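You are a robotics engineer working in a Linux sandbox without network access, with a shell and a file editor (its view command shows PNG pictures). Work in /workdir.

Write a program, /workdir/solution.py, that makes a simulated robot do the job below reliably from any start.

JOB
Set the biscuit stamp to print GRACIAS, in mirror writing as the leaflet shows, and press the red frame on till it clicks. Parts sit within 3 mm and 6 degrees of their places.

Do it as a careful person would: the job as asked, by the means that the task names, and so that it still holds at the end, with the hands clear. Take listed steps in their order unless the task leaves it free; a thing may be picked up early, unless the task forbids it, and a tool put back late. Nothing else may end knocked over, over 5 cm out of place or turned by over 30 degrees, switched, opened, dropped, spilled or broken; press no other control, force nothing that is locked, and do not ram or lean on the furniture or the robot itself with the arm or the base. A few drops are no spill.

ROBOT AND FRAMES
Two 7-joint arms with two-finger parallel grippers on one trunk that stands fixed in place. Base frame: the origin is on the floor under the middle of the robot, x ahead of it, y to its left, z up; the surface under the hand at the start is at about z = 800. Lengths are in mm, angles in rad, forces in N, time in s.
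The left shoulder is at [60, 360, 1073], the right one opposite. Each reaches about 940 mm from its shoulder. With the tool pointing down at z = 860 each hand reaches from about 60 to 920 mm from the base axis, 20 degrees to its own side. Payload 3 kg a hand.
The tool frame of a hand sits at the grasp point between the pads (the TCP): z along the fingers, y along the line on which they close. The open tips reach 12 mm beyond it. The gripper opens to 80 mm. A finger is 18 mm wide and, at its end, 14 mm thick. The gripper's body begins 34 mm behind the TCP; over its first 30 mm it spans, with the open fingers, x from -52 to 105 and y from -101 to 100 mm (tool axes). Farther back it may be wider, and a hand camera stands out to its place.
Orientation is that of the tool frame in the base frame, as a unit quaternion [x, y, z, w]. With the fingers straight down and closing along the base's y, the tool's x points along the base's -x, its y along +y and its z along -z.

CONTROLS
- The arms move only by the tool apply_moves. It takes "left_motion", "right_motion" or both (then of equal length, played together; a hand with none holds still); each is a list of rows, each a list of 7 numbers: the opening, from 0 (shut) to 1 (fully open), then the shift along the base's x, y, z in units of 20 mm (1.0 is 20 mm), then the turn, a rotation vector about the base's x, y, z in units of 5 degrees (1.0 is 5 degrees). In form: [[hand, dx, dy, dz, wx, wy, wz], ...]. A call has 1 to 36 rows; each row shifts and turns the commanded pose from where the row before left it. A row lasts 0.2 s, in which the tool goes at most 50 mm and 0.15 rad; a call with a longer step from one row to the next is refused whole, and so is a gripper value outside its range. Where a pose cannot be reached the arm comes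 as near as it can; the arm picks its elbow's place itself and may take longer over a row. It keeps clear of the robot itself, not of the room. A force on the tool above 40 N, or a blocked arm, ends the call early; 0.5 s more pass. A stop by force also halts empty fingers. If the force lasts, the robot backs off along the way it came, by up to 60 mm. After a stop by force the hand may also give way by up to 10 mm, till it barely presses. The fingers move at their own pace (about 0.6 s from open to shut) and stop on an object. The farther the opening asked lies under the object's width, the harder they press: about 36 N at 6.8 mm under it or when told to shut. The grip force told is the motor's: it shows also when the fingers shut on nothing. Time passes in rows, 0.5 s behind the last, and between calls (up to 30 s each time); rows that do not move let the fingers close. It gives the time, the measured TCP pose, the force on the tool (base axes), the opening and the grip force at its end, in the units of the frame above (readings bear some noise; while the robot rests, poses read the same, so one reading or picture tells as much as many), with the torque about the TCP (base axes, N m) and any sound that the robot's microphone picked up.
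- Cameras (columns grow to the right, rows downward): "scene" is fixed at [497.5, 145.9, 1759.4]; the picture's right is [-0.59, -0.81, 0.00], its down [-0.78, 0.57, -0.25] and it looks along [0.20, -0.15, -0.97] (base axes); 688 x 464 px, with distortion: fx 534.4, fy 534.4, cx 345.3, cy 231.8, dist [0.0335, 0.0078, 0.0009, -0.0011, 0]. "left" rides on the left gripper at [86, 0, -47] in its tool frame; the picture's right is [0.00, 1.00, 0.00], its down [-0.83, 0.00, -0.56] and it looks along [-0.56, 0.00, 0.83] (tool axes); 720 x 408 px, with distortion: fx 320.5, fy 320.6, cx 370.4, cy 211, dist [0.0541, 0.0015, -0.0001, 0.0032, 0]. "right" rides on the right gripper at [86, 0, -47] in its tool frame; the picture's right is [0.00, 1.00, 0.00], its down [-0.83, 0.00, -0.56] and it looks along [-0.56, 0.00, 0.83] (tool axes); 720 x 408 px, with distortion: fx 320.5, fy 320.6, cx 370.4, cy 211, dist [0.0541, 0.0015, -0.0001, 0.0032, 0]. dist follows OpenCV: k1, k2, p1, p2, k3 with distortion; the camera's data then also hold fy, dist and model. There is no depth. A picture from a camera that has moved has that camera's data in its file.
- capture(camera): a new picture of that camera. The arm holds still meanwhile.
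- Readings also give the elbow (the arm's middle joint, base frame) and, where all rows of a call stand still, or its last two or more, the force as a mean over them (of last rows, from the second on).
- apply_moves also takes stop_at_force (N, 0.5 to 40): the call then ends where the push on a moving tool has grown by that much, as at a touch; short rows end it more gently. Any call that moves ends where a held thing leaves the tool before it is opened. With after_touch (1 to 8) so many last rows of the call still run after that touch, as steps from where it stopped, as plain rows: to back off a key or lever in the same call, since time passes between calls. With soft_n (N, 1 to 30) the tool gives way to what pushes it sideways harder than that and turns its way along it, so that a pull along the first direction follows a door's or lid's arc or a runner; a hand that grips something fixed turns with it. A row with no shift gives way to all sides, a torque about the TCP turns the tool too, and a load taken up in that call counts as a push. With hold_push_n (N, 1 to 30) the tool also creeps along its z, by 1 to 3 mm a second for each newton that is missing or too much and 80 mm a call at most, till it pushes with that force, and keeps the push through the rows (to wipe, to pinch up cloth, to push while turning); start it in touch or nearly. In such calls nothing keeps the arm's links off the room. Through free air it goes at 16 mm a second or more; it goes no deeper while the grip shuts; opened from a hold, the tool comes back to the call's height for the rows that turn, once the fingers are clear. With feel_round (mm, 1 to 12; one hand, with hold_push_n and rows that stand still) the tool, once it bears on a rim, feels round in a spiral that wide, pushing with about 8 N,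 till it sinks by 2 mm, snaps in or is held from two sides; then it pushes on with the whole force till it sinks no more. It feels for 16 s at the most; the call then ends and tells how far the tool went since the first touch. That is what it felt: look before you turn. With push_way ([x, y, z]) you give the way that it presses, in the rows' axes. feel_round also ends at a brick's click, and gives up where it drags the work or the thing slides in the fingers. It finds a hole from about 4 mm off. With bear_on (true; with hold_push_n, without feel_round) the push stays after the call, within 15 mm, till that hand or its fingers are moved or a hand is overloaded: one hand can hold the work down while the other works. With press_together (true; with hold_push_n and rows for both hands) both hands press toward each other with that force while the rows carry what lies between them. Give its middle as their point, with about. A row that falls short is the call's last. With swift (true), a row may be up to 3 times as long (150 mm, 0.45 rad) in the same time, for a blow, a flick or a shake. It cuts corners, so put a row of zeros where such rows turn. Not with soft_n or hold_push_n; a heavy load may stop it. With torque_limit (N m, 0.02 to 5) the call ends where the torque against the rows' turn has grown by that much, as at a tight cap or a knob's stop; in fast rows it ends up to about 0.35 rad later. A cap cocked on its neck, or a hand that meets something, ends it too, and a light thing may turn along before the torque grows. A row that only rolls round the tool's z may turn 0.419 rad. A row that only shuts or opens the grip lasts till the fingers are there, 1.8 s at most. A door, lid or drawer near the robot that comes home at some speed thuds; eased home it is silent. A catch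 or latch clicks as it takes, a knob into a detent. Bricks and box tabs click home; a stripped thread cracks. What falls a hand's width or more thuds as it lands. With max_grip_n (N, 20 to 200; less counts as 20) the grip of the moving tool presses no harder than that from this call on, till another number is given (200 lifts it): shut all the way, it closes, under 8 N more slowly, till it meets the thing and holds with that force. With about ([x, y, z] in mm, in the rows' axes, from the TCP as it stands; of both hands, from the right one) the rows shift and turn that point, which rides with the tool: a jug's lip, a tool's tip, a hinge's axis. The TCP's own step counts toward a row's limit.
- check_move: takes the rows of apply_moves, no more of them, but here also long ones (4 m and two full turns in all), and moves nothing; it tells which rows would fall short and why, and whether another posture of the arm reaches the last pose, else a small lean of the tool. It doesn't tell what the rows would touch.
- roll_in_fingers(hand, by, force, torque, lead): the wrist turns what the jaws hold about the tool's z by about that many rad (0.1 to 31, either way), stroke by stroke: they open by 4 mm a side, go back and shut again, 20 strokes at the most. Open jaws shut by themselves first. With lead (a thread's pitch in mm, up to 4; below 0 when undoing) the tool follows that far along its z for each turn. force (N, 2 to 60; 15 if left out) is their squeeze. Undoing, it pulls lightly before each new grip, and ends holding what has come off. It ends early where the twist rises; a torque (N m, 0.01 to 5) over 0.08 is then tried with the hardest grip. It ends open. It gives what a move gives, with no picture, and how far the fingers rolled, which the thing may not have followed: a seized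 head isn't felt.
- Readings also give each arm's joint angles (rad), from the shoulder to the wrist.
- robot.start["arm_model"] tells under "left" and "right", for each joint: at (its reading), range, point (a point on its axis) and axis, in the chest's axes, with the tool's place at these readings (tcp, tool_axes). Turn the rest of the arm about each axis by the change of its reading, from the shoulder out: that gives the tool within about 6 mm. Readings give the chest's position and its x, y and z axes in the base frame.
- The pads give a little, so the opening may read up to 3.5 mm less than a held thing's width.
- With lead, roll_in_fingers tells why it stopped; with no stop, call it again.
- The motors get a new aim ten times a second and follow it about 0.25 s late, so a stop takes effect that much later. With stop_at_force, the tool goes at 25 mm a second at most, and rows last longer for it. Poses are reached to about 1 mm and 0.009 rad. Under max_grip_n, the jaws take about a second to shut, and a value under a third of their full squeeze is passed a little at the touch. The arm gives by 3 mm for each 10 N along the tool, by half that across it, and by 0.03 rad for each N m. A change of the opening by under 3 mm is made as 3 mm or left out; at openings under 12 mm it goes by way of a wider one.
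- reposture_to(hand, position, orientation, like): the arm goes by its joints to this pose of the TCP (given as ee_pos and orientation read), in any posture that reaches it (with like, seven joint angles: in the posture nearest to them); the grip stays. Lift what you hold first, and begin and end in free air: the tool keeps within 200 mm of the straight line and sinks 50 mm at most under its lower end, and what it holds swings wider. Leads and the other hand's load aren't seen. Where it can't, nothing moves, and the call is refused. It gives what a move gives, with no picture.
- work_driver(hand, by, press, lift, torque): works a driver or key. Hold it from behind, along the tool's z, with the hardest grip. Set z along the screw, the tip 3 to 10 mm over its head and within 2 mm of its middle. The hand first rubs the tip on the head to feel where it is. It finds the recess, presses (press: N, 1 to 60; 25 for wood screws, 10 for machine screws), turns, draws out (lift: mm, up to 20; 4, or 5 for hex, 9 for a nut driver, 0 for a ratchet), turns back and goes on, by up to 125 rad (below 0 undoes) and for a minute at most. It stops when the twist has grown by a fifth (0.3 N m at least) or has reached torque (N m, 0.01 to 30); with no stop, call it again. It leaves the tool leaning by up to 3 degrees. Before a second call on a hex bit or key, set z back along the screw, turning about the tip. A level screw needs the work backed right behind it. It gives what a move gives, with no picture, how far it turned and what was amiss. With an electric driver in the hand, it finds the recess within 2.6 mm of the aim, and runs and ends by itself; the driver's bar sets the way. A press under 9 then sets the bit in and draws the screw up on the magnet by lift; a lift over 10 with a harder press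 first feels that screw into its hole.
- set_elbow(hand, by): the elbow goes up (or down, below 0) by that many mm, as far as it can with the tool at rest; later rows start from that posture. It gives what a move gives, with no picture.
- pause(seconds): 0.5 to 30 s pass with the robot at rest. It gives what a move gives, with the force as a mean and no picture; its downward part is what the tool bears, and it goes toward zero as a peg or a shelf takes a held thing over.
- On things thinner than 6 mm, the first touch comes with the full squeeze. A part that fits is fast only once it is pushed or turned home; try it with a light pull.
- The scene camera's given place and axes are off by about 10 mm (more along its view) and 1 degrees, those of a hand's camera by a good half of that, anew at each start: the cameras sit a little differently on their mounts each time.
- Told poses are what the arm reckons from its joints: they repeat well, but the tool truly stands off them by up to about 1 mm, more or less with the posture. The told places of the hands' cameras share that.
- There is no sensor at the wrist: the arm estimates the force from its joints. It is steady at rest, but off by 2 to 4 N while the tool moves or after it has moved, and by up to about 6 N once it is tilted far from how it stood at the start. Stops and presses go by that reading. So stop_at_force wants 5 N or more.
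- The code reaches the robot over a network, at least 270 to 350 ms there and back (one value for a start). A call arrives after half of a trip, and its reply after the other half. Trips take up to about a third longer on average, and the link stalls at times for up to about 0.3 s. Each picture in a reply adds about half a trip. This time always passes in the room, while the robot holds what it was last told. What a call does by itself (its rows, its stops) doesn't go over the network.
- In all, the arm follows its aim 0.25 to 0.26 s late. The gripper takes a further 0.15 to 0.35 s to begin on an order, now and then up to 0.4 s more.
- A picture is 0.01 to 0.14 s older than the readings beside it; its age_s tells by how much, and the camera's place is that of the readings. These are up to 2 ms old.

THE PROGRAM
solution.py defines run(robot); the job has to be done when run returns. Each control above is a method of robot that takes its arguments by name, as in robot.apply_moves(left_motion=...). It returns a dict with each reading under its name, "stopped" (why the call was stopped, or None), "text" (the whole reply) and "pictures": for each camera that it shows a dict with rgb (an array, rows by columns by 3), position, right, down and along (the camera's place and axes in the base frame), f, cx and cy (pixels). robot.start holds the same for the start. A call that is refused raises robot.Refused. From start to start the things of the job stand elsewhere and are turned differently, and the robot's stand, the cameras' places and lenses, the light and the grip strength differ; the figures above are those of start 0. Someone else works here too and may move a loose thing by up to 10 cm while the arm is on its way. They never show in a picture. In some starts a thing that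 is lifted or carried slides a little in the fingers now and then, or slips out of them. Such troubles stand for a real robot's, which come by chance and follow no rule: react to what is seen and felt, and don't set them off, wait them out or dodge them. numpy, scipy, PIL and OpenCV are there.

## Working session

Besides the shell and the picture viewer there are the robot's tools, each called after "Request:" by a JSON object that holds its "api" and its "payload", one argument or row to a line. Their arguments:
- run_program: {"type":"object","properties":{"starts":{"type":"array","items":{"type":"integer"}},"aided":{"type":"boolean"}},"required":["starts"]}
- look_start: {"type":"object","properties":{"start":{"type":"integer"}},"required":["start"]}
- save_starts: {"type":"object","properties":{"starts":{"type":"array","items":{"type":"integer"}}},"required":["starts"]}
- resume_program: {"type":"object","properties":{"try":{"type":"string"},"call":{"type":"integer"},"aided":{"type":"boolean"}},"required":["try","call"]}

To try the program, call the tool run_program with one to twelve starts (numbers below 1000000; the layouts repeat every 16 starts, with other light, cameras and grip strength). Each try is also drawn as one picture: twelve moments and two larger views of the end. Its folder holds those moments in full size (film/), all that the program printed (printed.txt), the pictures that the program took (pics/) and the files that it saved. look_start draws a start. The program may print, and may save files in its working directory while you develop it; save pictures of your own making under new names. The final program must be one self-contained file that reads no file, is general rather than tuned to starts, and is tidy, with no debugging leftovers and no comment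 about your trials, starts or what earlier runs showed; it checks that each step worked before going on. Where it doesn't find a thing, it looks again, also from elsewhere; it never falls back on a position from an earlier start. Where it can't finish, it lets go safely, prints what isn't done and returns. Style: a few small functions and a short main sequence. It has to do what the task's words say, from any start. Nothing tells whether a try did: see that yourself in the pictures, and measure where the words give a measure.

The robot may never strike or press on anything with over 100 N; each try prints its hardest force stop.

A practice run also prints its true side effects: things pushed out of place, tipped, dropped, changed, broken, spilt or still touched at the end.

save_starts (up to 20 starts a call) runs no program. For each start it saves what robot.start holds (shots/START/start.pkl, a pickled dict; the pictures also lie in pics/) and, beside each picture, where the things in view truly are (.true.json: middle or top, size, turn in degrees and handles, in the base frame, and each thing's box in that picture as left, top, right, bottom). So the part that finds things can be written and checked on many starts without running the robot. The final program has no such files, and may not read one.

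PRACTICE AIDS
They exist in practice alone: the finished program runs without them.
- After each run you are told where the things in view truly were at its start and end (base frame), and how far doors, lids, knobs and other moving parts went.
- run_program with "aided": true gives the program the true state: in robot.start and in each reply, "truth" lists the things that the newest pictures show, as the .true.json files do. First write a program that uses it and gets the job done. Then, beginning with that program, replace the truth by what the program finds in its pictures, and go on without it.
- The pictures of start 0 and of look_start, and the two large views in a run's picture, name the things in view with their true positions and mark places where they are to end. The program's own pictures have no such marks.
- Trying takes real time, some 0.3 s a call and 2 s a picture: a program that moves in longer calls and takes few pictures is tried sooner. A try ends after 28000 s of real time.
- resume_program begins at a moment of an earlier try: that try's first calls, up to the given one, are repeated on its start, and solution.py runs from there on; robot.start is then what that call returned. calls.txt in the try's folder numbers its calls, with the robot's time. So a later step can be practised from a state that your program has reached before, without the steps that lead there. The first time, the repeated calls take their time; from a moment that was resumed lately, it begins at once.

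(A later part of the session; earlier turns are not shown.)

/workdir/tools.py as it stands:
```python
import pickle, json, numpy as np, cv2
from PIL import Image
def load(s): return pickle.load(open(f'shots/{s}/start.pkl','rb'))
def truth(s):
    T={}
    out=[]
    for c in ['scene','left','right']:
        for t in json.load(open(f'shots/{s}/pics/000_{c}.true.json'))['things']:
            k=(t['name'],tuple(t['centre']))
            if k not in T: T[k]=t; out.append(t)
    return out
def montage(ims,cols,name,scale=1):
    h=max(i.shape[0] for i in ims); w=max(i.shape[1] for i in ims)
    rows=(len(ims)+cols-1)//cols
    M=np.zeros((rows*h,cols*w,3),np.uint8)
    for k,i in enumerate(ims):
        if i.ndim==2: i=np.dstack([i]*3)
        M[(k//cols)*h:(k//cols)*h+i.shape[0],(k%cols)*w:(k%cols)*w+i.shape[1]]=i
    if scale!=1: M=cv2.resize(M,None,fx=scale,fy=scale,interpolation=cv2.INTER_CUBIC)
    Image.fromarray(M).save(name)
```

```bash
cd /workdir && cat src/d_arm.py src/e_plan.py
```

```text
# ---------------------------------------------------------------- room to move

class Relief:
    """The height of whatever stands on the table, as a map with 1 mm cells."""

    CORNER, SIZE = np.array([-100.0, -900.0]), (1400, 1800)

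    def __init__(self, heights=None):
        self.heights = np.full(self.SIZE, TABLE, np.float32) if heights is None else heights.copy()

    def add(self, points):
        """Fill the outline of these points up to the highest of them."""
        outline = cv2.convexHull(np.round(points[:, 1::-1] - self.CORNER[::-1]).astype(np.int32))
        patch = cv2.fillConvexPoly(np.zeros(self.SIZE, np.uint8), outline, 1) > 0
        self.heights[patch] = np.maximum(self.heights[patch], points[:, 2].max())

    def among(self, things):
        """A copy with these things on it, widened by a narrow and by a wide margin."""
        relief = Relief(self.heights)
        for thing in things:
            for part in thing.shape.boxes:
                relief.add(apply(thing.pose, corners([part])))
        relief.narrow, relief.wide = (cv2.dilate(relief.heights, disc(r)) for r in (2, 8))
        return relief

    def under(self, points, heights):
        """How high the map is under each point."""
        i, j = (np.round(points[..., k] - self.CORNER[k]).astype(int).clip(0, self.SIZE[k] - 1) for k in (0, 1))
        return heights[i, j]

    def room(self, poses, points, heights):
        """For each pose, the least height of its points over the map."""
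        points = points @ poses[:, :3, :3].transpose(0, 2, 1) + poses[:, None, :3, 3]
        return (points[..., 2] - self.under(points, heights)).min(-1)


def disc(radius):
    return cv2.getStructuringElement(cv2.MORPH_ELLIPSE, (2 * radius + 1, 2 * radius + 1))


def finger_points(opening):
    """Points on both fingers in the tool frame; the fingers thicken toward the hand."""
    points = lattice((-9, 0, -34), (9, 1, 12), 6)
    points[:, 1] = opening / 2 + points[:, 1] * np.interp(points[:, 2], (-34, -6, 12), (28, 16, 14))
    return np.r_[points, points * (1, -1, 1)]


HAND = np.concatenate([lattice(*box(21, 102, -46, -34), 14), lattice(*box(32, 102, -100, -46), 28),
                       lattice((-52, -18, -80), (-30, 18, -35), 16), lattice((72, -20, -80), (110, 20, -39), 14),
                       lattice(*box(58, 58, -280, -100), 60)])
JOINT = np.array([(x, y, -55.0 if x or y else -80.0) for x, y in product((-60, 0, 60), repeat=2)])


# ---------------------------------------------------------------- arms

class Arm:
    """One arm with its hand and camera."""

    REACH, UPPER, FORE = 704.0, 326.6, 392.8
    UNITS = np.array([20.0, 20.0, 20.0, 5.0, 5.0, 5.0])

    def __init__(self, robot, name):
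        self.robot, self.name, self.camera = robot, name, Camera(robot, name)
        model = robot.start["arm_model"][name]
        self.shoulder = np.add(robot.start["chest position"], model["point"][0])
        self.side = np.sign(self.shoulder[1])
        self.sense = np.sign([model["axis"][0][2], -np.dot(model["axis"][6], model["tool_axes"][2])])
        self.twists = np.sort(np.degrees(model["range"][6]) * self.sense[1]) + (16, -16)
        self.read(robot.start)
        self.eye = inv(self.pose) @ told_pose(robot.start["pictures"][name])
        self.aim, self.settled, self.opening = self.pose, 3, 80.0
        self.load = self.hold = self.grasp = None

    def read(self, reply):
        self.pose = shift(*reply[self.name + "_ee_pos"])
        self.pose[:3, :3] = Rotation.from_quat(reply[self.name + "_orientation"]).as_matrix()
        self.width, self.joints, self.text = reply[self.name + "_width"], reply[self.name + "_joint angles"], reply["text"]

    def look(self):
        """A picture from the hand. Its camera's axes are told more finely than the tool's, its place less well."""
        view = self.camera.look()
        self.pose = placed(view.told @ inv(self.eye), self.pose[:3, 3])
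        view.told = self.pose @ self.eye
        for finger in np.split(finger_points(self.width), 2):
            view.cover(apply(self.pose, finger))
        if self.load:
            self.load.pose = self.pose @ self.hold
        return view

    def bearing(self, poses):
        return np.degrees(np.arctan2(poses[:, 1, 3] - self.shoulder[1], poses[:, 0, 3] - self.shoulder[0]))

    def coordinates(self, poses):
        """Place, swing from straight down, and yaw as the wrist can take it."""
        spin = Rotation.from_matrix(poses[:, :3, :3] @ DOWN[:3, :3])
        yaw = 2 * np.arctan2(*spin.as_quat()[:, 2:].T)
        swing = (spin * Rotation.from_rotvec(np.outer(-yaw, (0, 0, 1)))).as_rotvec()
        least = self.bearing(poses) + self.twists.mean() - 180
        return np.c_[poses[:, :3, 3], np.degrees(swing[:, :2]), least + (np.degrees(yaw) - least) % 360]

    def posture(self, poses):
        """For each pose, wrist, elbow and forearm axis with the elbow on top."""
        axis = poses[:, :3, 2]
        knuckle = poses[:, :3, 3] - 207 * axis
        forearm = knuckle - self.shoulder
        for _ in range(4):
            wrist = knuckle - 88 * unit(forearm - axis * dot(forearm, axis))
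            span, out = norm(wrist - self.shoulder, axis=1)[:, None], unit(wrist - self.shoulder)
            up = unit((0, 0, 1) - out * out[:, 2:])
            run = (span ** 2 + self.UPPER ** 2 - self.FORE ** 2) / (2 * span)
            rise = np.sqrt(np.maximum(self.UPPER ** 2 - run ** 2, 0))
            slope = np.arctan2(rise, span - run) + 0.21
            forearm = out * np.cos(slope) - up * np.sin(slope)
        return wrist, self.shoulder + out * run + up * rise, forearm

    def slack(self, poses):
        """For each pose, what is left to the arm's nearest limit, in mm or degrees."""
        wrist, _, forearm = self.posture(poses)
        span = norm(wrist - self.shoulder, axis=1)
        bend = np.degrees(np.arccos(dot(forearm, poses[:, :3, 2])[:, 0]))
        twist = np.degrees(np.arctan2(dot(forearm, poses[:, :3, 1]), -dot(forearm, poses[:, :3, 0])))[:, 0]
        twist = (-twist - self.twists.mean() + 180) % 360 + self.twists.mean() - 180
        plain = self.coordinates(poses)[:, 5] - self.bearing(poses)
        return np.min([self.REACH - span, span - 260, bend - 24, 50 - abs(twist - plain),
                       twist - self.twists[0], self.twists[1] - twist, 260 + self.side * poses[:, 1, 3]], 0)

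    def room(self, poses, relief, opening):
        """For each pose, how far fingers, hand and arm stay above everything, margins taken off."""
        wrist, elbow, _ = self.posture(poses)
        links = np.r_[np.linspace(wrist, elbow, 9), np.linspace(elbow, self.shoulder, 7)[1:4]][:, :, None] + JOINT
        return np.min([relief.room(poses, finger_points(opening), relief.narrow) - 1.5,
                       relief.room(poses, HAND, relief.wide) - 3,
                       (links[..., 2] - relief.under(links, relief.wide)).min((0, 2))], 0)

    @staticmethod
    def line(stops, detail=1):
        """Poses along straight lines through these coordinates, so many to a row."""
        steps = []
        for a, b in zip(stops, stops[1:]):
            rows = max(norm((b - a)[:3]) / 40, (norm((b - a)[3:5]) + abs(b - a)[5]) / 7.5, 1)
            steps += list(np.linspace(a, b, detail * int(np.ceil(rows)) + 1)[1:])
        return np.array([shift(*q[:3]) @ turn(*q[3:5]) @ turn(z=q[5]) @ DOWN for q in steps])

    def route(self, goal, relief):
        """The shortest of a few ways to the goal that keeps the hand and its load clear."""
        ends = self.coordinates(np.array([self.pose, goal]))
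        ways = [ends]
        for height, inset in product((890, 920, 960, 1020, 1110, 1160), (0, 0.12, 0.3)):
            over = [np.r_[q[:2] + inset * (self.shoulder[:2] - q[:2]), max(q[2], height), q[3:]] for q in ends]
            erect = [q * (1, 1, 1, 0, 0, 1) for q in over]
            ways += [[ends[0], *over, ends[1]], [ends[0], *erect, ends[1]]]
        for way in sorted(ways, key=lambda w: abs(np.diff(w, axis=0)).sum()):
            poses = np.r_[[self.pose], self.line(way, 4)]
            room = self.room(poses, relief, max(self.width, self.opening))
            if self.load:
                room = np.minimum(room, relief.room(poses, apply(self.hold, self.load.shape.points), relief.wide))
            gone = np.r_[0, norm(np.diff(poses[:, :3, 3], axis=0), axis=1).cumsum()]
            need = np.minimum(np.minimum(room[0] + gone / 8, room[-1] + (gone[-1] - gone) / 8) - 1, 14)
            if (room >= need).all() and self.slack(poses).min() > min(-8, self.slack(poses[:1])[0] - 1):
                return self.line(way)
        raise Trouble("the %s hand finds no free way" % self.name)

    def follow(self, poses, **options):
        """Move through the poses, one a row, and tell whether the arm came through unhindered."""
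        rows = []
        for T in [*poses, poses[-1]]:
            step = np.round(step_between(self.aim, T) / self.UNITS, 2)
            self.aim = nudged(self.aim, step * self.UNITS)
            rows.append([self.opening / 80, *step.tolist()])
        for first in range(0, len(rows), 36):
            reply = self.robot.apply_moves(**{self.name + "_motion": rows[first:first + 36]}, **options)
            self.read(reply)
            if reply["stopped"] or "out of reach" in self.text:
                self.aim, self.settled = self.pose, 0
                return False
        # Rows count from the commanded pose, which is not told: it is averaged from the readings.
        self.settled = min(self.settled + 1, 4)
        self.aim = nudged(self.aim, step_between(self.aim, self.pose) / self.settled)
        return True

    def unwind(self, relief):
        """Bring an elbow that has strayed back on top, where there is room for it."""
        stray, here = abs(self.joints[2]), self.pose[None]
        if stray < 0.35 or self.room(here, relief, self.width)[0] < 20 + 40 * stray ** 2:
            return
        bearing = self.bearing(here)[0]
        first, last = np.radians([bearing, self.coordinates(here)[0, 5] - bearing]) * self.sense
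        try:
            self.read(self.robot.reposture_to(
                hand=self.name, position=self.pose[:3, 3].tolist(), like=[first, 0.3, 0, self.joints[3], 0, 1.3, last],
                orientation=Rotation.from_matrix(self.pose[:3, :3]).as_quat().tolist()))
            self.aim, self.settled = self.pose, 0
        except self.robot.Refused:
            pass

    def go(self, goal, relief):
        """Move to the goal through free air."""
        for _ in range(2):
            self.follow(self.route(goal, relief))
            self.unwind(relief)
            if norm(step_between(self.pose, goal)) < 4:
                return
        raise Trouble("the %s hand did not get where it should" % self.name)

    def slide(self, goal, **options):
        """Move straight to the goal."""
        return self.follow(self.line(self.coordinates(np.array([self.pose, goal]))), **options)

    def lower(self, goal, step, force):
        """Move straight to the goal in short rows, and tell whether nothing was in the way."""
        way = step_between(self.pose, goal)
        count = int(norm(way[:3]) / step) + 1
        return self.follow([nudged(self.pose, way * (k + 1) / count) for k in range(count)], stop_at_force=force)

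    def grip(self, opening):
        self.opening = opening
        self.read(self.robot.apply_moves(**{self.name + "_motion": [[opening / 80, 0, 0, 0, 0, 0, 0]]}))

    def park(self, relief):
        self.go(shift(620, 480 * self.side, 1130) @ turn(z=-90 * self.side) @ DOWN, relief)

    def lookouts(self, point, distances, relief):
        """Poses within reach from which the camera looks at the point."""
        poses = []
        for distance, yaw, pitch, roll in product(distances, range(0, 360, 15), (-10, 5, 20, 34), (-15, 0, 15)):
            T = turn(z=yaw) @ DOWN @ turn(roll, pitch)
            poses.append(placed(T, point - apply(T @ self.eye, (0, 0, distance))))
        poses = np.array(poses)
        poses = poses[self.slack(poses) > 5]
        return poses[self.room(poses, relief, self.width) > 20] if len(poses) else poses


# ---------------------------------------------------------------- planning

Grasp = namedtuple("Grasp", "pose width opening cost neat")


def grasps(axis, width, low, high, lifts, steepness=(-2, 2), neat=True):
    """Grasps that close along one axis of a part and keep the finger tips from passing a box."""
    middle, half, found = np.add(high, low) / 2, np.subtract(high, low) / 2, []
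    for angle, y, lift in product(range(0, 360, 10), np.eye(3)[axis] * [[1], [-1]], lifts):
        z = apply(turn(*angle * y), np.eye(3)[axis - 1])
        T = shift(*middle + np.clip(2 * z, -1, 1) * (half - 12 * abs(z) - 9 * abs(np.cross(y, z))) - lift * z)
        T[:3, :3] = np.c_[np.cross(y, z), y, z]
        if steepness[0] < -z[2] < steepness[1]:
            found.append(Grasp(T, width, width + 12, 0.8 * lift / max(*lifts, 1), neat))
    return found


def askew(grasp, roll, yaw, x, y):
    """A grasp whose pads meet a tile at an angle or off its middle; good enough to get it out of a tight place."""
    skew = np.hypot(roll, yaw)
    opening = min(3 * round((grasp.width + 9 + skew / 5 + 2 * abs(y)) / 3), 80)
    cost = grasp.cost + (skew / 16) ** 2 + (abs(x) + abs(y)) / 8
    return Grasp(grasp.pose @ turn(roll, 0, yaw) @ shift(x, y), grasp.width, opening, cost, False)


GRASPS = {
    TILE: grasps(1, 22, (-5, 0, 14), (5, 0, 20), (0, 2), (0.4, 2))
    + grasps(1, 26, (-5, 0, 1), (5, 0, 21), (0, 5), (-2, 0.4))
    + grasps(0, 18, (0, -7, 6), (0, 7, 17), (0, 4, 8)) + grasps(2, 23.5, (-5, -7, 11.7), (5, 7, 11.7), (0, 5)),
    FRAME: [g for x in (0, -55, 55) for g in grasps(1, 44, (x - 12, 0, 5), (x + 12, 0, 19), (0, 4, 9), (0.8, 2), x == 0)],
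    BLOCK: grasps(1, 56, (-12, 0, -30), (12, 0, -12), (0, 7), (0.8, 2)),
}
ASKEW = [askew(grasp, *off) for grasp in GRASPS[TILE]
         for off in [*product((-22, -11, 0, 11, 22), (-30, -15, 0, 15, 30), (-3, 0, 3), (0,)),
                     *product((-8, -4, 0, 4, 8), (0,), (-3, 0, 3), (-24, 24))]]
LEANS = [turn(), turn(20), turn(-20), turn(y=20), turn(y=-20)]


def merits(arms, poses, choices, relief):
    """For each arm, pose of a part and grasp: how good the hand's pose is, or minus infinity."""
    tools = np.array(poses)[:, None] @ np.array([g.pose for g in choices])
    openings = np.array([g.opening for g in choices])
    lean = np.degrees(np.arccos(np.clip(-tools[..., 2, 2], -1, 1)))
    merit = np.full((len(arms), *lean.shape), -np.inf)
    for (arm, mine), opening in product(zip(arms, merit), set(openings)):
        chosen = (lean < 47) & (openings == opening)
        if chosen.any():
            slack, room = arm.slack(tools[chosen]), arm.room(tools[chosen], relief, opening)
            good = np.minimum(slack, 25) / 20 + np.minimum(room, 6) / 8 - (lean[chosen] / 25) ** 2 - 2
            mine[chosen] = np.where((slack > 0) & (room > 0), good, -np.inf)
    return merit - [g.cost for g in choices]


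def offers(arms, thing, relief):
    """The best grasps at which the thing can be taken where it is, and their merits for each arm."""
    for choices in [GRASPS[thing.shape]] + [ASKEW] * (thing.shape is TILE):
        merit = merits(arms, [thing.pose], choices, relief)[:, 0]
        best = [i for i in np.argsort(-merit.max(0))[:80] if np.isfinite(merit[:, i]).any()]
        if best:
            return [choices[i] for i in best], merit[:, best]
    raise Trouble("no hand can get at it")


def free_spots(board, relief, count):
    """Level places far from all else, near the middle of the arms' reach."""
    points = apply(board.pose, grid(np.arange(-200, 201, 20), np.arange(-260, 101, 20), 0)).reshape(-1, 3)
    points[:, 2] = surface(board, points)
    around = points[:, None] + grid(*[np.arange(-120, 121, 6)] * 2, 0).reshape(-1, 3)
    rise, away = relief.under(around, relief.narrow) - around[..., 2], norm(around - points[:, None], axis=2)
    space = np.where(abs(rise) > 4, np.where(rise > 15, away, 2 * away), 120).min(1)
    merit, spots = np.minimum(space, 70) - norm(points[:, :2] - (600, 0), axis=1) / 8, []
    for _ in range(count):
        spots.append(points[merit.argmax()])
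        merit[norm(points - spots[-1], axis=1) < 60] = -np.inf
    return spots


def level_places(shape, poses, board, relief):
    """Those of the poses at which a long part rests on one level with room round it."""
    low, high = shape.corners.min(0), shape.corners.max(0)
    base = grid(np.linspace(low[0] - 5, high[0] + 5, 24), np.linspace(low[1] - 5, high[1] + 5, 9), low[2])
    poses = [placed(T, np.r_[T[:2, 3], surface(board, T[:3, 3]) - low[2]]) for T in poses]
    return [T for T in poses if (abs(relief.under(apply(T, base), relief.narrow) - T[2, 3] - low[2]) < 3).all()]


def way_stations(arms, shape, goals, board, relief):
    """The goals, then the places from which one move leads there, then those two moves off; each with its worth."""
    worth = np.zeros(len(goals))
    yield goals, worth
    if shape is TILE:
        stops = [resting(turn(z=yaw) @ rest, spot, spot[2])
                 for spot, rest, yaw in product(free_spots(board, relief, 3), RESTS[:5], range(0, 360, 30))]
    else:
        stops = level_places(shape, [board.pose @ shift(x, y) @ turn(z=yaw) for x, y, yaw in product(
            range(-120, 121, 30), range(-240, 61, 30), range(0, 360, 30))], board, relief)
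    choices, leans = [g for g in GRASPS[shape] if g.neat and g.cost < 0.5], LEANS[:5 if shape is TILE else 1]
    lifting = merits(arms, stops, choices, relief)
    for _ in range(3):
        values = (lifting + (merits(arms, goals, choices, relief) + worth[:, None]).max(1, keepdims=True)).max((0, 2))
        best = np.flatnonzero(np.isfinite(values))
        if not len(best):
            return
        goals = [leaned(stops[i], lean) for i in best for lean in leans]
        worth = np.array([values[i] - lean_of(lean) / 40 for i in best for lean in leans])
        yield goals, worth


def leaned(T, lean):
    return resting(T @ lean, apply(T, MIDDLE), apply(T, TILE.corners)[:, 2].min()) if lean_of(lean) else T


def plan(arms, thing, choices, merit, goals, board, relief):
    """The next move that brings a thing nearer to a goal: arm, grasp, where to take it, and whether that is a goal.

    Where no grasp suits both ends, the thing is set down on the way; a tile may be let go leaning, to tip over.
    """
    up = abs(thing.pose[2, :3]).argmax()
    for moves, (places, worth) in enumerate(way_stations(arms, thing.shape, goals, board, relief)):
        total = merits(arms, places, choices, relief) + worth[:, None] + merit[:, None]
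        plain = (np.array(places)[:, 2, up] * np.sign(thing.pose[2, up]) > 0.99) & (moves > 0)
        total[:, ~plain[:, None] & ~np.array([g.neat for g in choices])] = -np.inf
        if np.isfinite(total).any():
            arm, place, grasp = np.unravel_index(total.argmax(), total.shape)
            return arms[arm], choices[grasp], places[place], moves == 0
    raise Trouble("no hand can take it where it has to go")


def slot(block, index):
    """Where a letter of the word belongs: the first one on the right, as a stamp prints mirrored."""
    return block.pose @ shift(22 * (3 - index), 0, -9.7)
```

```bash
cd /workdir && cat src/f_job.py src/z_dev.py src/x_state.py src/x_try.py; cat off.py
```

```text
# ---------------------------------------------------------------- keeping track of things

def varied(poses, count):
    """A few of the poses whose orientations differ most."""
    flat = poses[:, :3, :3].reshape(-1, 9)
    chosen = [poses[:, 2, 0].argmax()]
    while len(chosen) < count:
        chosen.append(norm(flat[:, None] - flat[chosen], axis=2).min(1).argmax())
    return poses[chosen]


class Bench:
    """The arms, and what is known about the things in front of them."""

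    def __init__(self, robot):
        self.arms, self.scene = [Arm(robot, name) for name in ("left", "right")], Camera(robot, "scene")
        self.ground, self.things, self.slots = Relief(np.full(Relief.SIZE, TABLE + 240, np.float32)), [], {}

    def relief(self, without=None):
        for index, tile in self.slots.items():
            tile.pose = slot(self.block, index)
        return self.ground.among([t for t in self.things if t is not without and all(t is not a.load for a in self.arms)])

    def others(self):
        return self.things + [self.board, self.leaflet]

    def tour(self):
        """Pictures from above with the arms out of the way, and from both hands from several sides."""
        for arm in self.arms:
            arm.opening = 0 if arm.load else 80
            arm.park(self.relief())
        views = [self.scene.look()]
        board, relief = find_board(views), Relief()
        relief.add(apply(board.pose, corners([box(700, 400, 0, 110)])))
        for y in range(0, 200, 10):
            relief.add(apply(board.pose, corners([((-255, 140 + y, 0), (255, 400, min(1.38 * y + 10, 260)))])))
        relief = relief.among([])
        for arm in self.arms:
            poses = varied(arm.lookouts(board.place + (0, 90 * arm.side, 0), (270, 330), relief), 5)
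            for T in poses[arm.coordinates(poses)[:, 5].argsort()[::int(arm.side)]]:
                arm.go(T, relief)
                views.append(arm.look())
                if arm.load:
                    views[-1].cover(apply(arm.load.pose, 1.2 * arm.load.shape.corners))
            arm.park(relief)
        return views

    def survey(self):
        """Find everything anew."""
        views, cameras = self.tour(), [self.scene] + [arm.camera for arm in self.arms]
        held = {arm.load.shape: arm.load for arm in self.arms if arm.load}
        self.board = calibrate(views, cameras)
        self.leaflet, self.things, self.slots = find_leaflet(views, self.board), [], {}
        self.block, q = find_block(views, self.board, self.leaflet, [self.leaflet])
        if self.block.pose[:3, 1] @ self.board.pose[:3, 1] < 0:
            self.block.pose = self.block.pose @ turn(z=180)
        self.things.append(self.block)
        self.frame, qf = (held[FRAME], 1) if FRAME in held else find_frame(views, self.board, self.leaflet, self.others())
        self.things += [self.frame] * (FRAME not in held)
        for index in range(len(WORD)):
            tile = Thing(TILE, slot(self.block, index))
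            merit = judged(tile, fit([tile], views, (3, 2), self.others(), firmness=(3,) * 6), views, [self.frame])
            if tile.letter:
                self.things.append(tile)
                if tile.letter == WORD[index] and (tile.letter in "IS" or tile.pose[:3, 1] @ self.block.pose[:3, 1] > 0):
                    self.slots[index] = tile
        for _ in range(2):
            for spot in tile_spots(views, self.board, self.leaflet, self.things):
                tile = find_tile(spot, views, self.board, self.others())[1]
                self.things += [tile] * (tile is not None)
            qq = fit(self.things + [self.board], views, (5, 4, 3, 3, 2, 2, 1.5), self.others(), cameras + views)
        self.ground = find_relief(views, self.board, self.leaflet, self.things)
        self.things += held.values()
        note('survey', q, qf, qq, ''.join(t.letter or '?' for t in self.things if t.shape is TILE), list(self.slots))

    def track(self, thing, view, firmness):
        """Bring the pose of a thing up to date from a close picture."""
        before = thing.pose
        guesses = [shift(x, y) @ before for x, y in ((0, 0), (2, 2), (2, -2), (-2, 2), (-2, -2))]
        others = [t for t in self.others() if t is not thing]
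        found, agreement = best_fit(thing.shape, guesses, [view], (8, 6, 4, 3, 2, 2), others, firmness=firmness)
        note('track', thing.letter or len(thing.shape.points), agreement, step_between(before, found.pose))
        if agreement < 0.35:
            raise Trouble("a thing is not where it was")
        thing.pose = found.pose


# ---------------------------------------------------------------- handling

def clear_for(bench, arm):
    for other in bench.arms:
        if other is not arm:
            other.park(bench.relief())


def take(bench, arm, thing, grasp):
    """Look at a thing from close by, take it, and lift it."""
    clear_for(bench, arm)
    arm.opening = grasp.opening
    arm.go(shift(z=45) @ thing.pose @ grasp.pose, bench.relief())
    bench.track(thing, arm.look(), (0.1, 0.1, 4, 4, 4, 0.05))
    goal = thing.pose @ grasp.pose
    arm.slide(shift(z=32) @ goal)
    free = arm.lower(goal, 4, 8)
    note('at', free, step_between(goal, arm.pose))
    if free:
        arm.grip(0)
        note('width', arm.width, grasp.width)
        if abs(arm.width - grasp.width) < (3 if grasp.neat else 9):
            hold = inv(goal) @ thing.pose
            middle = apply(inv(arm.pose) @ thing.pose, thing.shape.corners.mean(0)) * (1, 0, 1)
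            arm.load, arm.grasp, arm.hold = thing, grasp, placed(hold, middle - hold[:3, :3] @ thing.shape.corners.mean(0))
        else:
            arm.grip(grasp.opening)
    arm.slide(shift(z=45) @ arm.pose)
    if not arm.load:
        raise Trouble("the fingers did not get hold of it")


def check_load(bench, arm):
    if arm.width < arm.grasp.width - 7:
        bench.things.remove(arm.load)
        arm.load = None
        raise Trouble("it slipped out of the fingers")


def release(arm):
    arm.grip(arm.grasp.opening)
    thing, arm.load = arm.load, None
    thing.pose = arm.pose @ arm.hold
    arm.slide(shift(z=45) @ arm.pose)


def set_down(bench, arm, place):
    """Put the load down, and see how it has come to rest."""
    thing, goal = arm.load, place @ inv(arm.hold)
    arm.go(shift(z=30) @ goal, bench.relief())
    check_load(bench, arm)
    arm.slide(shift(z=12) @ goal)
    free = arm.lower(shift(z=0.5) @ goal, 2, 6)
    note('down', free, step_between(goal, arm.pose))
    release(arm)
    view = arm.look()
    if thing.shape is not TILE:
        return bench.track(thing, view, (0.1, 0.1, 4, 4, 4, 0.05))
    way = thing.pose[:3, abs(thing.pose[2, :3]).argmin()]
    spot = shift(*apply(thing.pose, MIDDLE)) @ turn(z=np.degrees(np.arctan2(way[1], way[0])))
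    merit, found = find_tile(spot, [view], bench.board, [t for t in bench.others() if t is not thing])
    note('rest', merit, found and (found.letter, step_between(thing.pose, found.pose)))
    if found is None:
        raise Trouble("the tile did not come to rest where it was put")
    thing.pose, thing.letter = found.pose, found.letter


def advance(bench, thing, goals):
    """Make one move with a thing. Returns the arm and the goal if it now holds the thing fit for that goal."""
    relief, holder = bench.relief(thing), [arm for arm in bench.arms if arm.load is thing]
    if holder:
        move = plan(holder, thing, [holder[0].grasp], np.zeros((1, 1)), goals, bench.board, relief)
    else:
        move = plan(bench.arms, thing, *offers(bench.arms, thing, relief), goals, bench.board, relief)
    arm, grasp, place, last = move
    note('plan', thing.letter, arm.name, grasp[1:], 180 - lean_of(thing.pose @ grasp.pose), 180 - lean_of(place @ grasp.pose), last)
    if not holder:
        take(bench, arm, thing, grasp)
    if last:
        return arm, place
    set_down(bench, arm, place)


def measure(bench, arm):
    """See how the block stands and how the load sits in the fingers, both in one picture."""
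    view = arm.look()
    check_load(bench, arm)
    bench.track(arm.load, view, (1, 1, 1, 1, 1, 1))
    arm.hold = inv(arm.pose) @ arm.load.pose
    bench.track(bench.block, view, (0.1, 0.1, 0.5, 8, 8, 0.05))


def mate(bench, arm, place, entry, clear):
    """Lower the load onto the block till it is at this place; it meets the block that high over it."""
    seat = inv(bench.block.pose) @ place

    def tool(height):
        return bench.block.pose @ shift(z=height) @ seat @ inv(arm.hold)

    arm.go(tool(clear + 22), bench.relief())
    measure(bench, arm)
    for attempt in range(6):
        arm.slide(tool(entry + 7))
        note('near', step_between(tool(entry + 7), arm.pose))
        measure(bench, arm)
        for height in (4.5, 2):
            arm.slide(tool(entry + height))
            note('near', step_between(tool(entry + height), arm.pose))
        free = arm.lower(tool(-1), 1.5, 6)
        off = step_between(tool(0), arm.pose)
        note('MATE', attempt, free, off)
        arm.look()
        if off[2] < entry - 4:
            return
    raise Trouble("it does not go in")


def set_letter(bench, index):
    """Bring a tile with this letter of the word into its pocket."""
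    letter = WORD[index]
    for _ in range(8):
        if index in bench.slots:
            return
        loose = [t for t in bench.things if t.shape is TILE and t not in bench.slots.values()]
        tiles = [a.load for a in bench.arms if a.load] or [t for t in loose if t.letter == letter] or [t for t in loose if not t.letter]
        if not tiles:
            raise Trouble("no tile with the letter %s is to be seen" % letter)
        tile = tiles[0]
        ready = advance(bench, tile, [slot(bench.block, index) @ turn(z=a) for a in (0, 180)[:1 + (letter in "IS")]])
        if ready:
            arm, place = ready
            mate(bench, arm, place, 9.7, 24)
            release(arm)
            view = arm.look()
            bench.track(bench.block, view, (0.1, 0.1, 0.5, 8, 8, 0.05))
            tile.pose = slot(bench.block, index)
            bench.track(tile, view, (0.1, 0.1, 1, 1, 1, 0.05))
            note('SEAT', judged(tile, 0, [view], []), tile.letter)
            bench.slots[index] = tile
    raise Trouble("the letter %s is not set" % letter)


def press_frame(bench):
    for _ in range(4):
        ready = advance(bench, bench.frame, [bench.block.pose @ shift(z=-12) @ turn(z=a) for a in (0, 180)])
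        if ready:
            arm, place = ready
            mate(bench, arm, place, 12, 26)
            free = arm.lower(shift(z=-14) @ arm.pose, 1, 30)
            note('PRESS', free, step_between(place @ inv(arm.hold), arm.pose), arm.text[-200:])
            arm.look()
            release(arm)
            arm.look()
            return


def run(robot):
    bench = Bench(robot)
    for _ in range(2):
        try:
            bench.survey()
            for index in range(len(WORD)):
                set_letter(bench, index)
            press_frame(bench)
            break
        except Trouble as trouble:
            print(trouble)
            note('TROUBLE', trouble)
    for arm in bench.arms:
        arm.park(bench.relief())


import pickle, traceback, os
LOG, NOTES, LAST = [], [], {}
def note(*a):
    def f(x):
        if isinstance(x, (tuple, list)): return '(' + ' '.join(map(f, x)) + ')'
        if isinstance(x, np.ndarray): return '[' + ' '.join('%.1f' % v for v in x.ravel()) + ']'
        return '%.2f' % x if isinstance(x, float) else str(x)
    NOTES.append('%d/%d %.0fs ' % (LAST.get('n', 0), len(LOG) - 1, LAST.get('clock', 0)) + ' '.join(map(f, a)))
class Spy:
    def __init__(s, robot): s.robot, s.start, s.Refused = robot, robot.start, robot.Refused
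    def __getattr__(s, name):
        def call(**k):
            LAST['n'] = LAST.get('n', 0) + 1
            r = getattr(s.robot, name)(**k)
            LAST['clock'] = r.get('clock', LAST.get('clock', 0))
            if name == 'capture':
                b = LAST['bench']; c = [a.camera for a in b.arms] + [b.scene]
                st = dict(things=[(len(t.shape.points), t.pose, t.letter) for t in b.things], cams={x.name: (x.mount, x.cast) for x in c},
                          arms={a.name: (a.width, a.hold if a.load else None, b.things.index(a.load) if a.load in b.things else None) for a in b.arms},
                          fixed=(b.board.pose, b.leaflet.pose) if hasattr(b, 'leaflet') else None)
                pic = dict(r['pictures'][k['camera']]); pic['rgb'] = cv2.imencode('.png', pic['rgb'])[1]
                LOG.append(dict(cam=k['camera'], pic=pic, truth=r.get('truth'), r=LAST.get('r'), st=st, n=LAST['n']))
            else:
                LAST['r'] = {a: v for a, v in r.items() if a not in ('pictures', 'truth')}
                odd = [l for l in r['text'].split('\n') if any(w in l.lower() for w in ('reach', 'sound', 'click', 'thud', 'slip', 'left the', 'blocked'))]
                if odd or r['stopped']: note('  !', name, str(r['stopped'])[:70], [l[:90] for l in odd])
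            return r
        return call
_run, _init = run, Bench.__init__
def _spy_init(self, robot): LAST['bench'] = self; _init(self, robot)
Bench.__init__ = _spy_init
def run(robot):
    try:
        _run(Spy(robot))
    except Exception:
        note(traceback.format_exc()); print(traceback.format_exc()[-600:])
    finally:
        pickle.dump(dict(log=LOG, start={k: v for k, v in robot.start.items()}), open('log.pkl', 'wb'))
        open('notes.txt', 'w').write('\n'.join(NOTES) + '\n')


import pickle
def restore_bench(robot, run, k):
    D = pickle.load(open('/workdir/runs/%s/log.pkl' % run, 'rb')); st = D['log'][k]['st']
    now, robot.start = robot.start, D['start']
    b = Bench(robot)
    shapes = {342: BLOCK, 430: FRAME, 'block': BLOCK, 'frame': FRAME}
    b.things = [Thing(shapes.get(n, TILE), p, le) for n, p, le in st['things']]
    b.block = b.things[0]; b.frame = [t for t in b.things if t.shape is FRAME][0]
    b.board, b.leaflet = Thing(BOARD, st['fixed'][0]), Thing(LEAFLET, st['fixed'][1])
    b.ground = bare_relief(b.board, b.leaflet, Relief())
    for i in range(7):
        for t in b.things:
            if t.shape is TILE and norm(t.place - slot(b.block, i)[:3, 3]) < 5: b.slots[i] = t
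    for c in [a.camera for a in b.arms] + [b.scene]: c.mount, c.cast = st['cams'][c.name]
    for a in b.arms:
        a.read(now); a.aim, a.settled, a.opening = a.pose, 0, a.width
        _, a.hold, i = st['arms'][a.name]
        if i is not None:
            a.load, a.opening = b.things[i], 0
            w = 44 if a.load.shape is FRAME else 22
            a.grasp = Grasp(inv(a.hold), w, w + 12, 0, True)
    return b


def run(robot):
    bench = restore_bench(robot, '015_start1', 12)
    arm = bench.arms[0]
    seat = shift(66, 0, -9)
    def tool(height, push=0, lean=0, sx=1, sy=1, x=0, y=0):
        corner = shift(9 * sx, 13 * sy, 2)
        return bench.block.pose @ shift(x + push * sx, y + push * sy, height) @ seat @ corner @ turn(-8 * sy * lean, 11 * sx * lean) @ inv(corner) @ inv(arm.hold)
    measure(bench, arm)
    k = 0
    for x, y in ((0, 0), (0, 0), (0, 0), (0, 0), (1, 1), (1, 1), (1, 1), (1, 1), (-1, 1), (-1, 1), (-1, 1), (-1, 1), (-.7, -.7), (-.7, -.7), (-.7, -.7), (-.7, -.7)):
        sx, sy = ((1, 1), (-1, -1), (1, -1), (-1, 1))[k % 4]; k += 1
        o = dict(sx=sx, sy=sy, x=x, y=y)
        arm.slide(tool(17))
        measure(bench, arm)
        arm.slide(tool(13, -1.3, 1, **o))
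        way = [(11, -1.3, 1), (9, -1.3, 1), (7, -1.3, 1), (7, 0, 1), (7, 1.2, 1)] + [(7, 1.2 + 0.1 * i, 1 - i / 6) for i in range(1, 7)] + [(5.5, 1.8, 0), (4, 1.8, 0), (2.5, 1.8, 0), (1, 1.8, 0)]
        free = arm.follow([tool(*w, **o) for w in way], stop_at_force=7)
        note('TRY', (x, y), (sx, sy), free, step_between(tool(0), arm.pose))
        arm.look()
        arm.slide(shift(z=14) @ arm.pose)
# offline harness
import pickle, glob, types, numpy as np, cv2, time
from tools import montage, truth
np.set_printoptions(suppress=True,precision=2,linewidth=200)
def lib(parts='a_geom b_view c_find d_arm'):
    S=types.ModuleType('S')
    for p in parts.split(): exec(compile(open(f'/workdir/src/{p}.py').read(),p+'.py','exec'),S.__dict__)
    return S
SURV={0:'009',3:'009',**{n:'012' for n in (1,4,5,6,7,8,10,11,12,13,14)}}
def survey(S,n):
    D=pickle.load(open(f'runs/{SURV[n]}_start{n}/log.pkl','rb'))
    class R:
        start=D['start']
        def capture(s,camera): return dict(s.r,pictures={camera:s.pic})
    r=R(); arms={k:S.Arm(r,k) for k in('left','right')}; scene=S.Camera(r,'scene'); views=[]; T={}
    for l in D['log']:
        r.pic=l['pic']; r.r=l['r']
        if l['cam']=='scene': views.append(S.View(scene,r.pic))
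        else: arms[l['cam']].read(l['r']); views.append(arms[l['cam']].look())
        for t in l['truth']: T[(t['name'],tuple(np.round(np.array(t['centre'])/5)))]=t
    return views,[arms['left'].camera,arms['right'].camera,scene],list(T.values()),arms
def overlay(S,v,things,sc=3,pad=12,crop=True,col=(255,0,255)):
    im=cv2.resize(v.image,None,fx=sc,fy=sc,interpolation=cv2.INTER_CUBIC).clip(0,255).astype(np.uint8); U=[]
    for t in things:
        P=S.apply(t.pose,t.shape.points); u=v.project(P); U.append(u); u=u[~t.hides(P,v.pose[:3,3])]
        for p in u:
            if abs(p).max()<5000: cv2.circle(im,tuple(np.round((p+.5)*sc-.5).astype(int)),1 if sc>3 else 0,col,-1)
    if not crop: return im
    u=np.concatenate(U); lo=np.maximum(u.min(0)-pad,0); hi=np.maximum(u.max(0)+pad,lo+5)
    return im[int(lo[1]*sc):int(hi[1]*sc),int(lo[0]*sc):int(hi[0]*sc)]
def restore(S,n):
    V,C,T,A=survey(S,n); m,b,lf,bl,fr,tl=pickle.load(open('things/%d.pkl'%n,'rb'))
    for c,(mt,cast) in zip(C,m): c.mount,c.cast=mt,cast
    for v,mt in zip(V,m[3:]): v.mount=mt
    return V,C,T,A,S.Thing(S.BOARD,b),S.Thing(S.LEAFLET,lf),S.Thing(S.BLOCK,bl),S.Thing(S.FRAME,fr),[S.Thing(S.TILE,p,l) for p,l in tl]
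def fitw(im,w,h):
    if im.size==0: return np.zeros((h,w,3),np.uint8)
    k=min(w/im.shape[1],h/im.shape[0]); return cv2.resize(im,None,fx=k,fy=k,interpolation=cv2.INTER_AREA if k<1 else cv2.INTER_CUBIC)
_D={}
def logged(S,run,k):
    """view k of a logged run, with the things as they were known just before it"""
    if run not in _D: _D[run]=pickle.load(open(f'runs/{run}/log.pkl','rb'))
    D=_D[run]; l=D['log'][k]; pic=dict(l['pic']); pic['rgb']=cv2.imdecode(pic['rgb'],1); st=l['st']
    class R:
        start=D['start'] if 'left' in D['start'].get('pictures',{}) else pickle.load(open('shots/%s/start.pkl'%run.split('start')[1],'rb'))
        def capture(s,camera): return dict(l['r'],pictures={camera:pic})
    shapes={len(x.points):x for x in (S.TILE,S.BLOCK,S.FRAME)}; shapes.update({342:S.BLOCK})
    things=[S.Thing(shapes.get(n,S.TILE),p,le) for n,p,le in st['things']]
    arm=None
    if l['cam']=='scene': c=S.Camera(R(),'scene'); c.mount,c.cast=st['cams']['scene']; v=S.View(c,pic)
    else:
        arm=S.Arm(R(),l['cam']); arm.camera.mount,arm.camera.cast=st['cams'][l['cam']]; arm.read(l['r']); arm.width,arm.hold,i=st['arms'][l['cam']]
        if i is not None: arm.load=things[i]
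        v=arm.look()
    v.raw=pic['rgb']; v.truth=l['truth']; v.reply=l['r']
    return v,arm,things,([S.Thing(S.BOARD,st['fixed'][0]),S.Thing(S.LEAFLET,st['fixed'][1])] if st['fixed'] else [])
def zoom(S,v,things,box,sc=4,dots=True):
    x0,y0,x1,y1=box; im=cv2.resize(v.raw[y0:y1,x0:x1],None,fx=sc,fy=sc,interpolation=cv2.INTER_CUBIC)
    for t,col in zip(things,[(255,0,255),(0,255,255),(255,255,0)]*9):
        P=S.apply(t.pose,t.shape.points); u=v.project(P); ok=v.shows(u)
        for o in things: ok&=~o.hides(P,v.pose[:3,3])
        for p in u[ok]: cv2.circle(im,tuple(np.round((p-(x0,y0)+.5)*sc-.5).astype(int)),1,col,-1)
    return im
```

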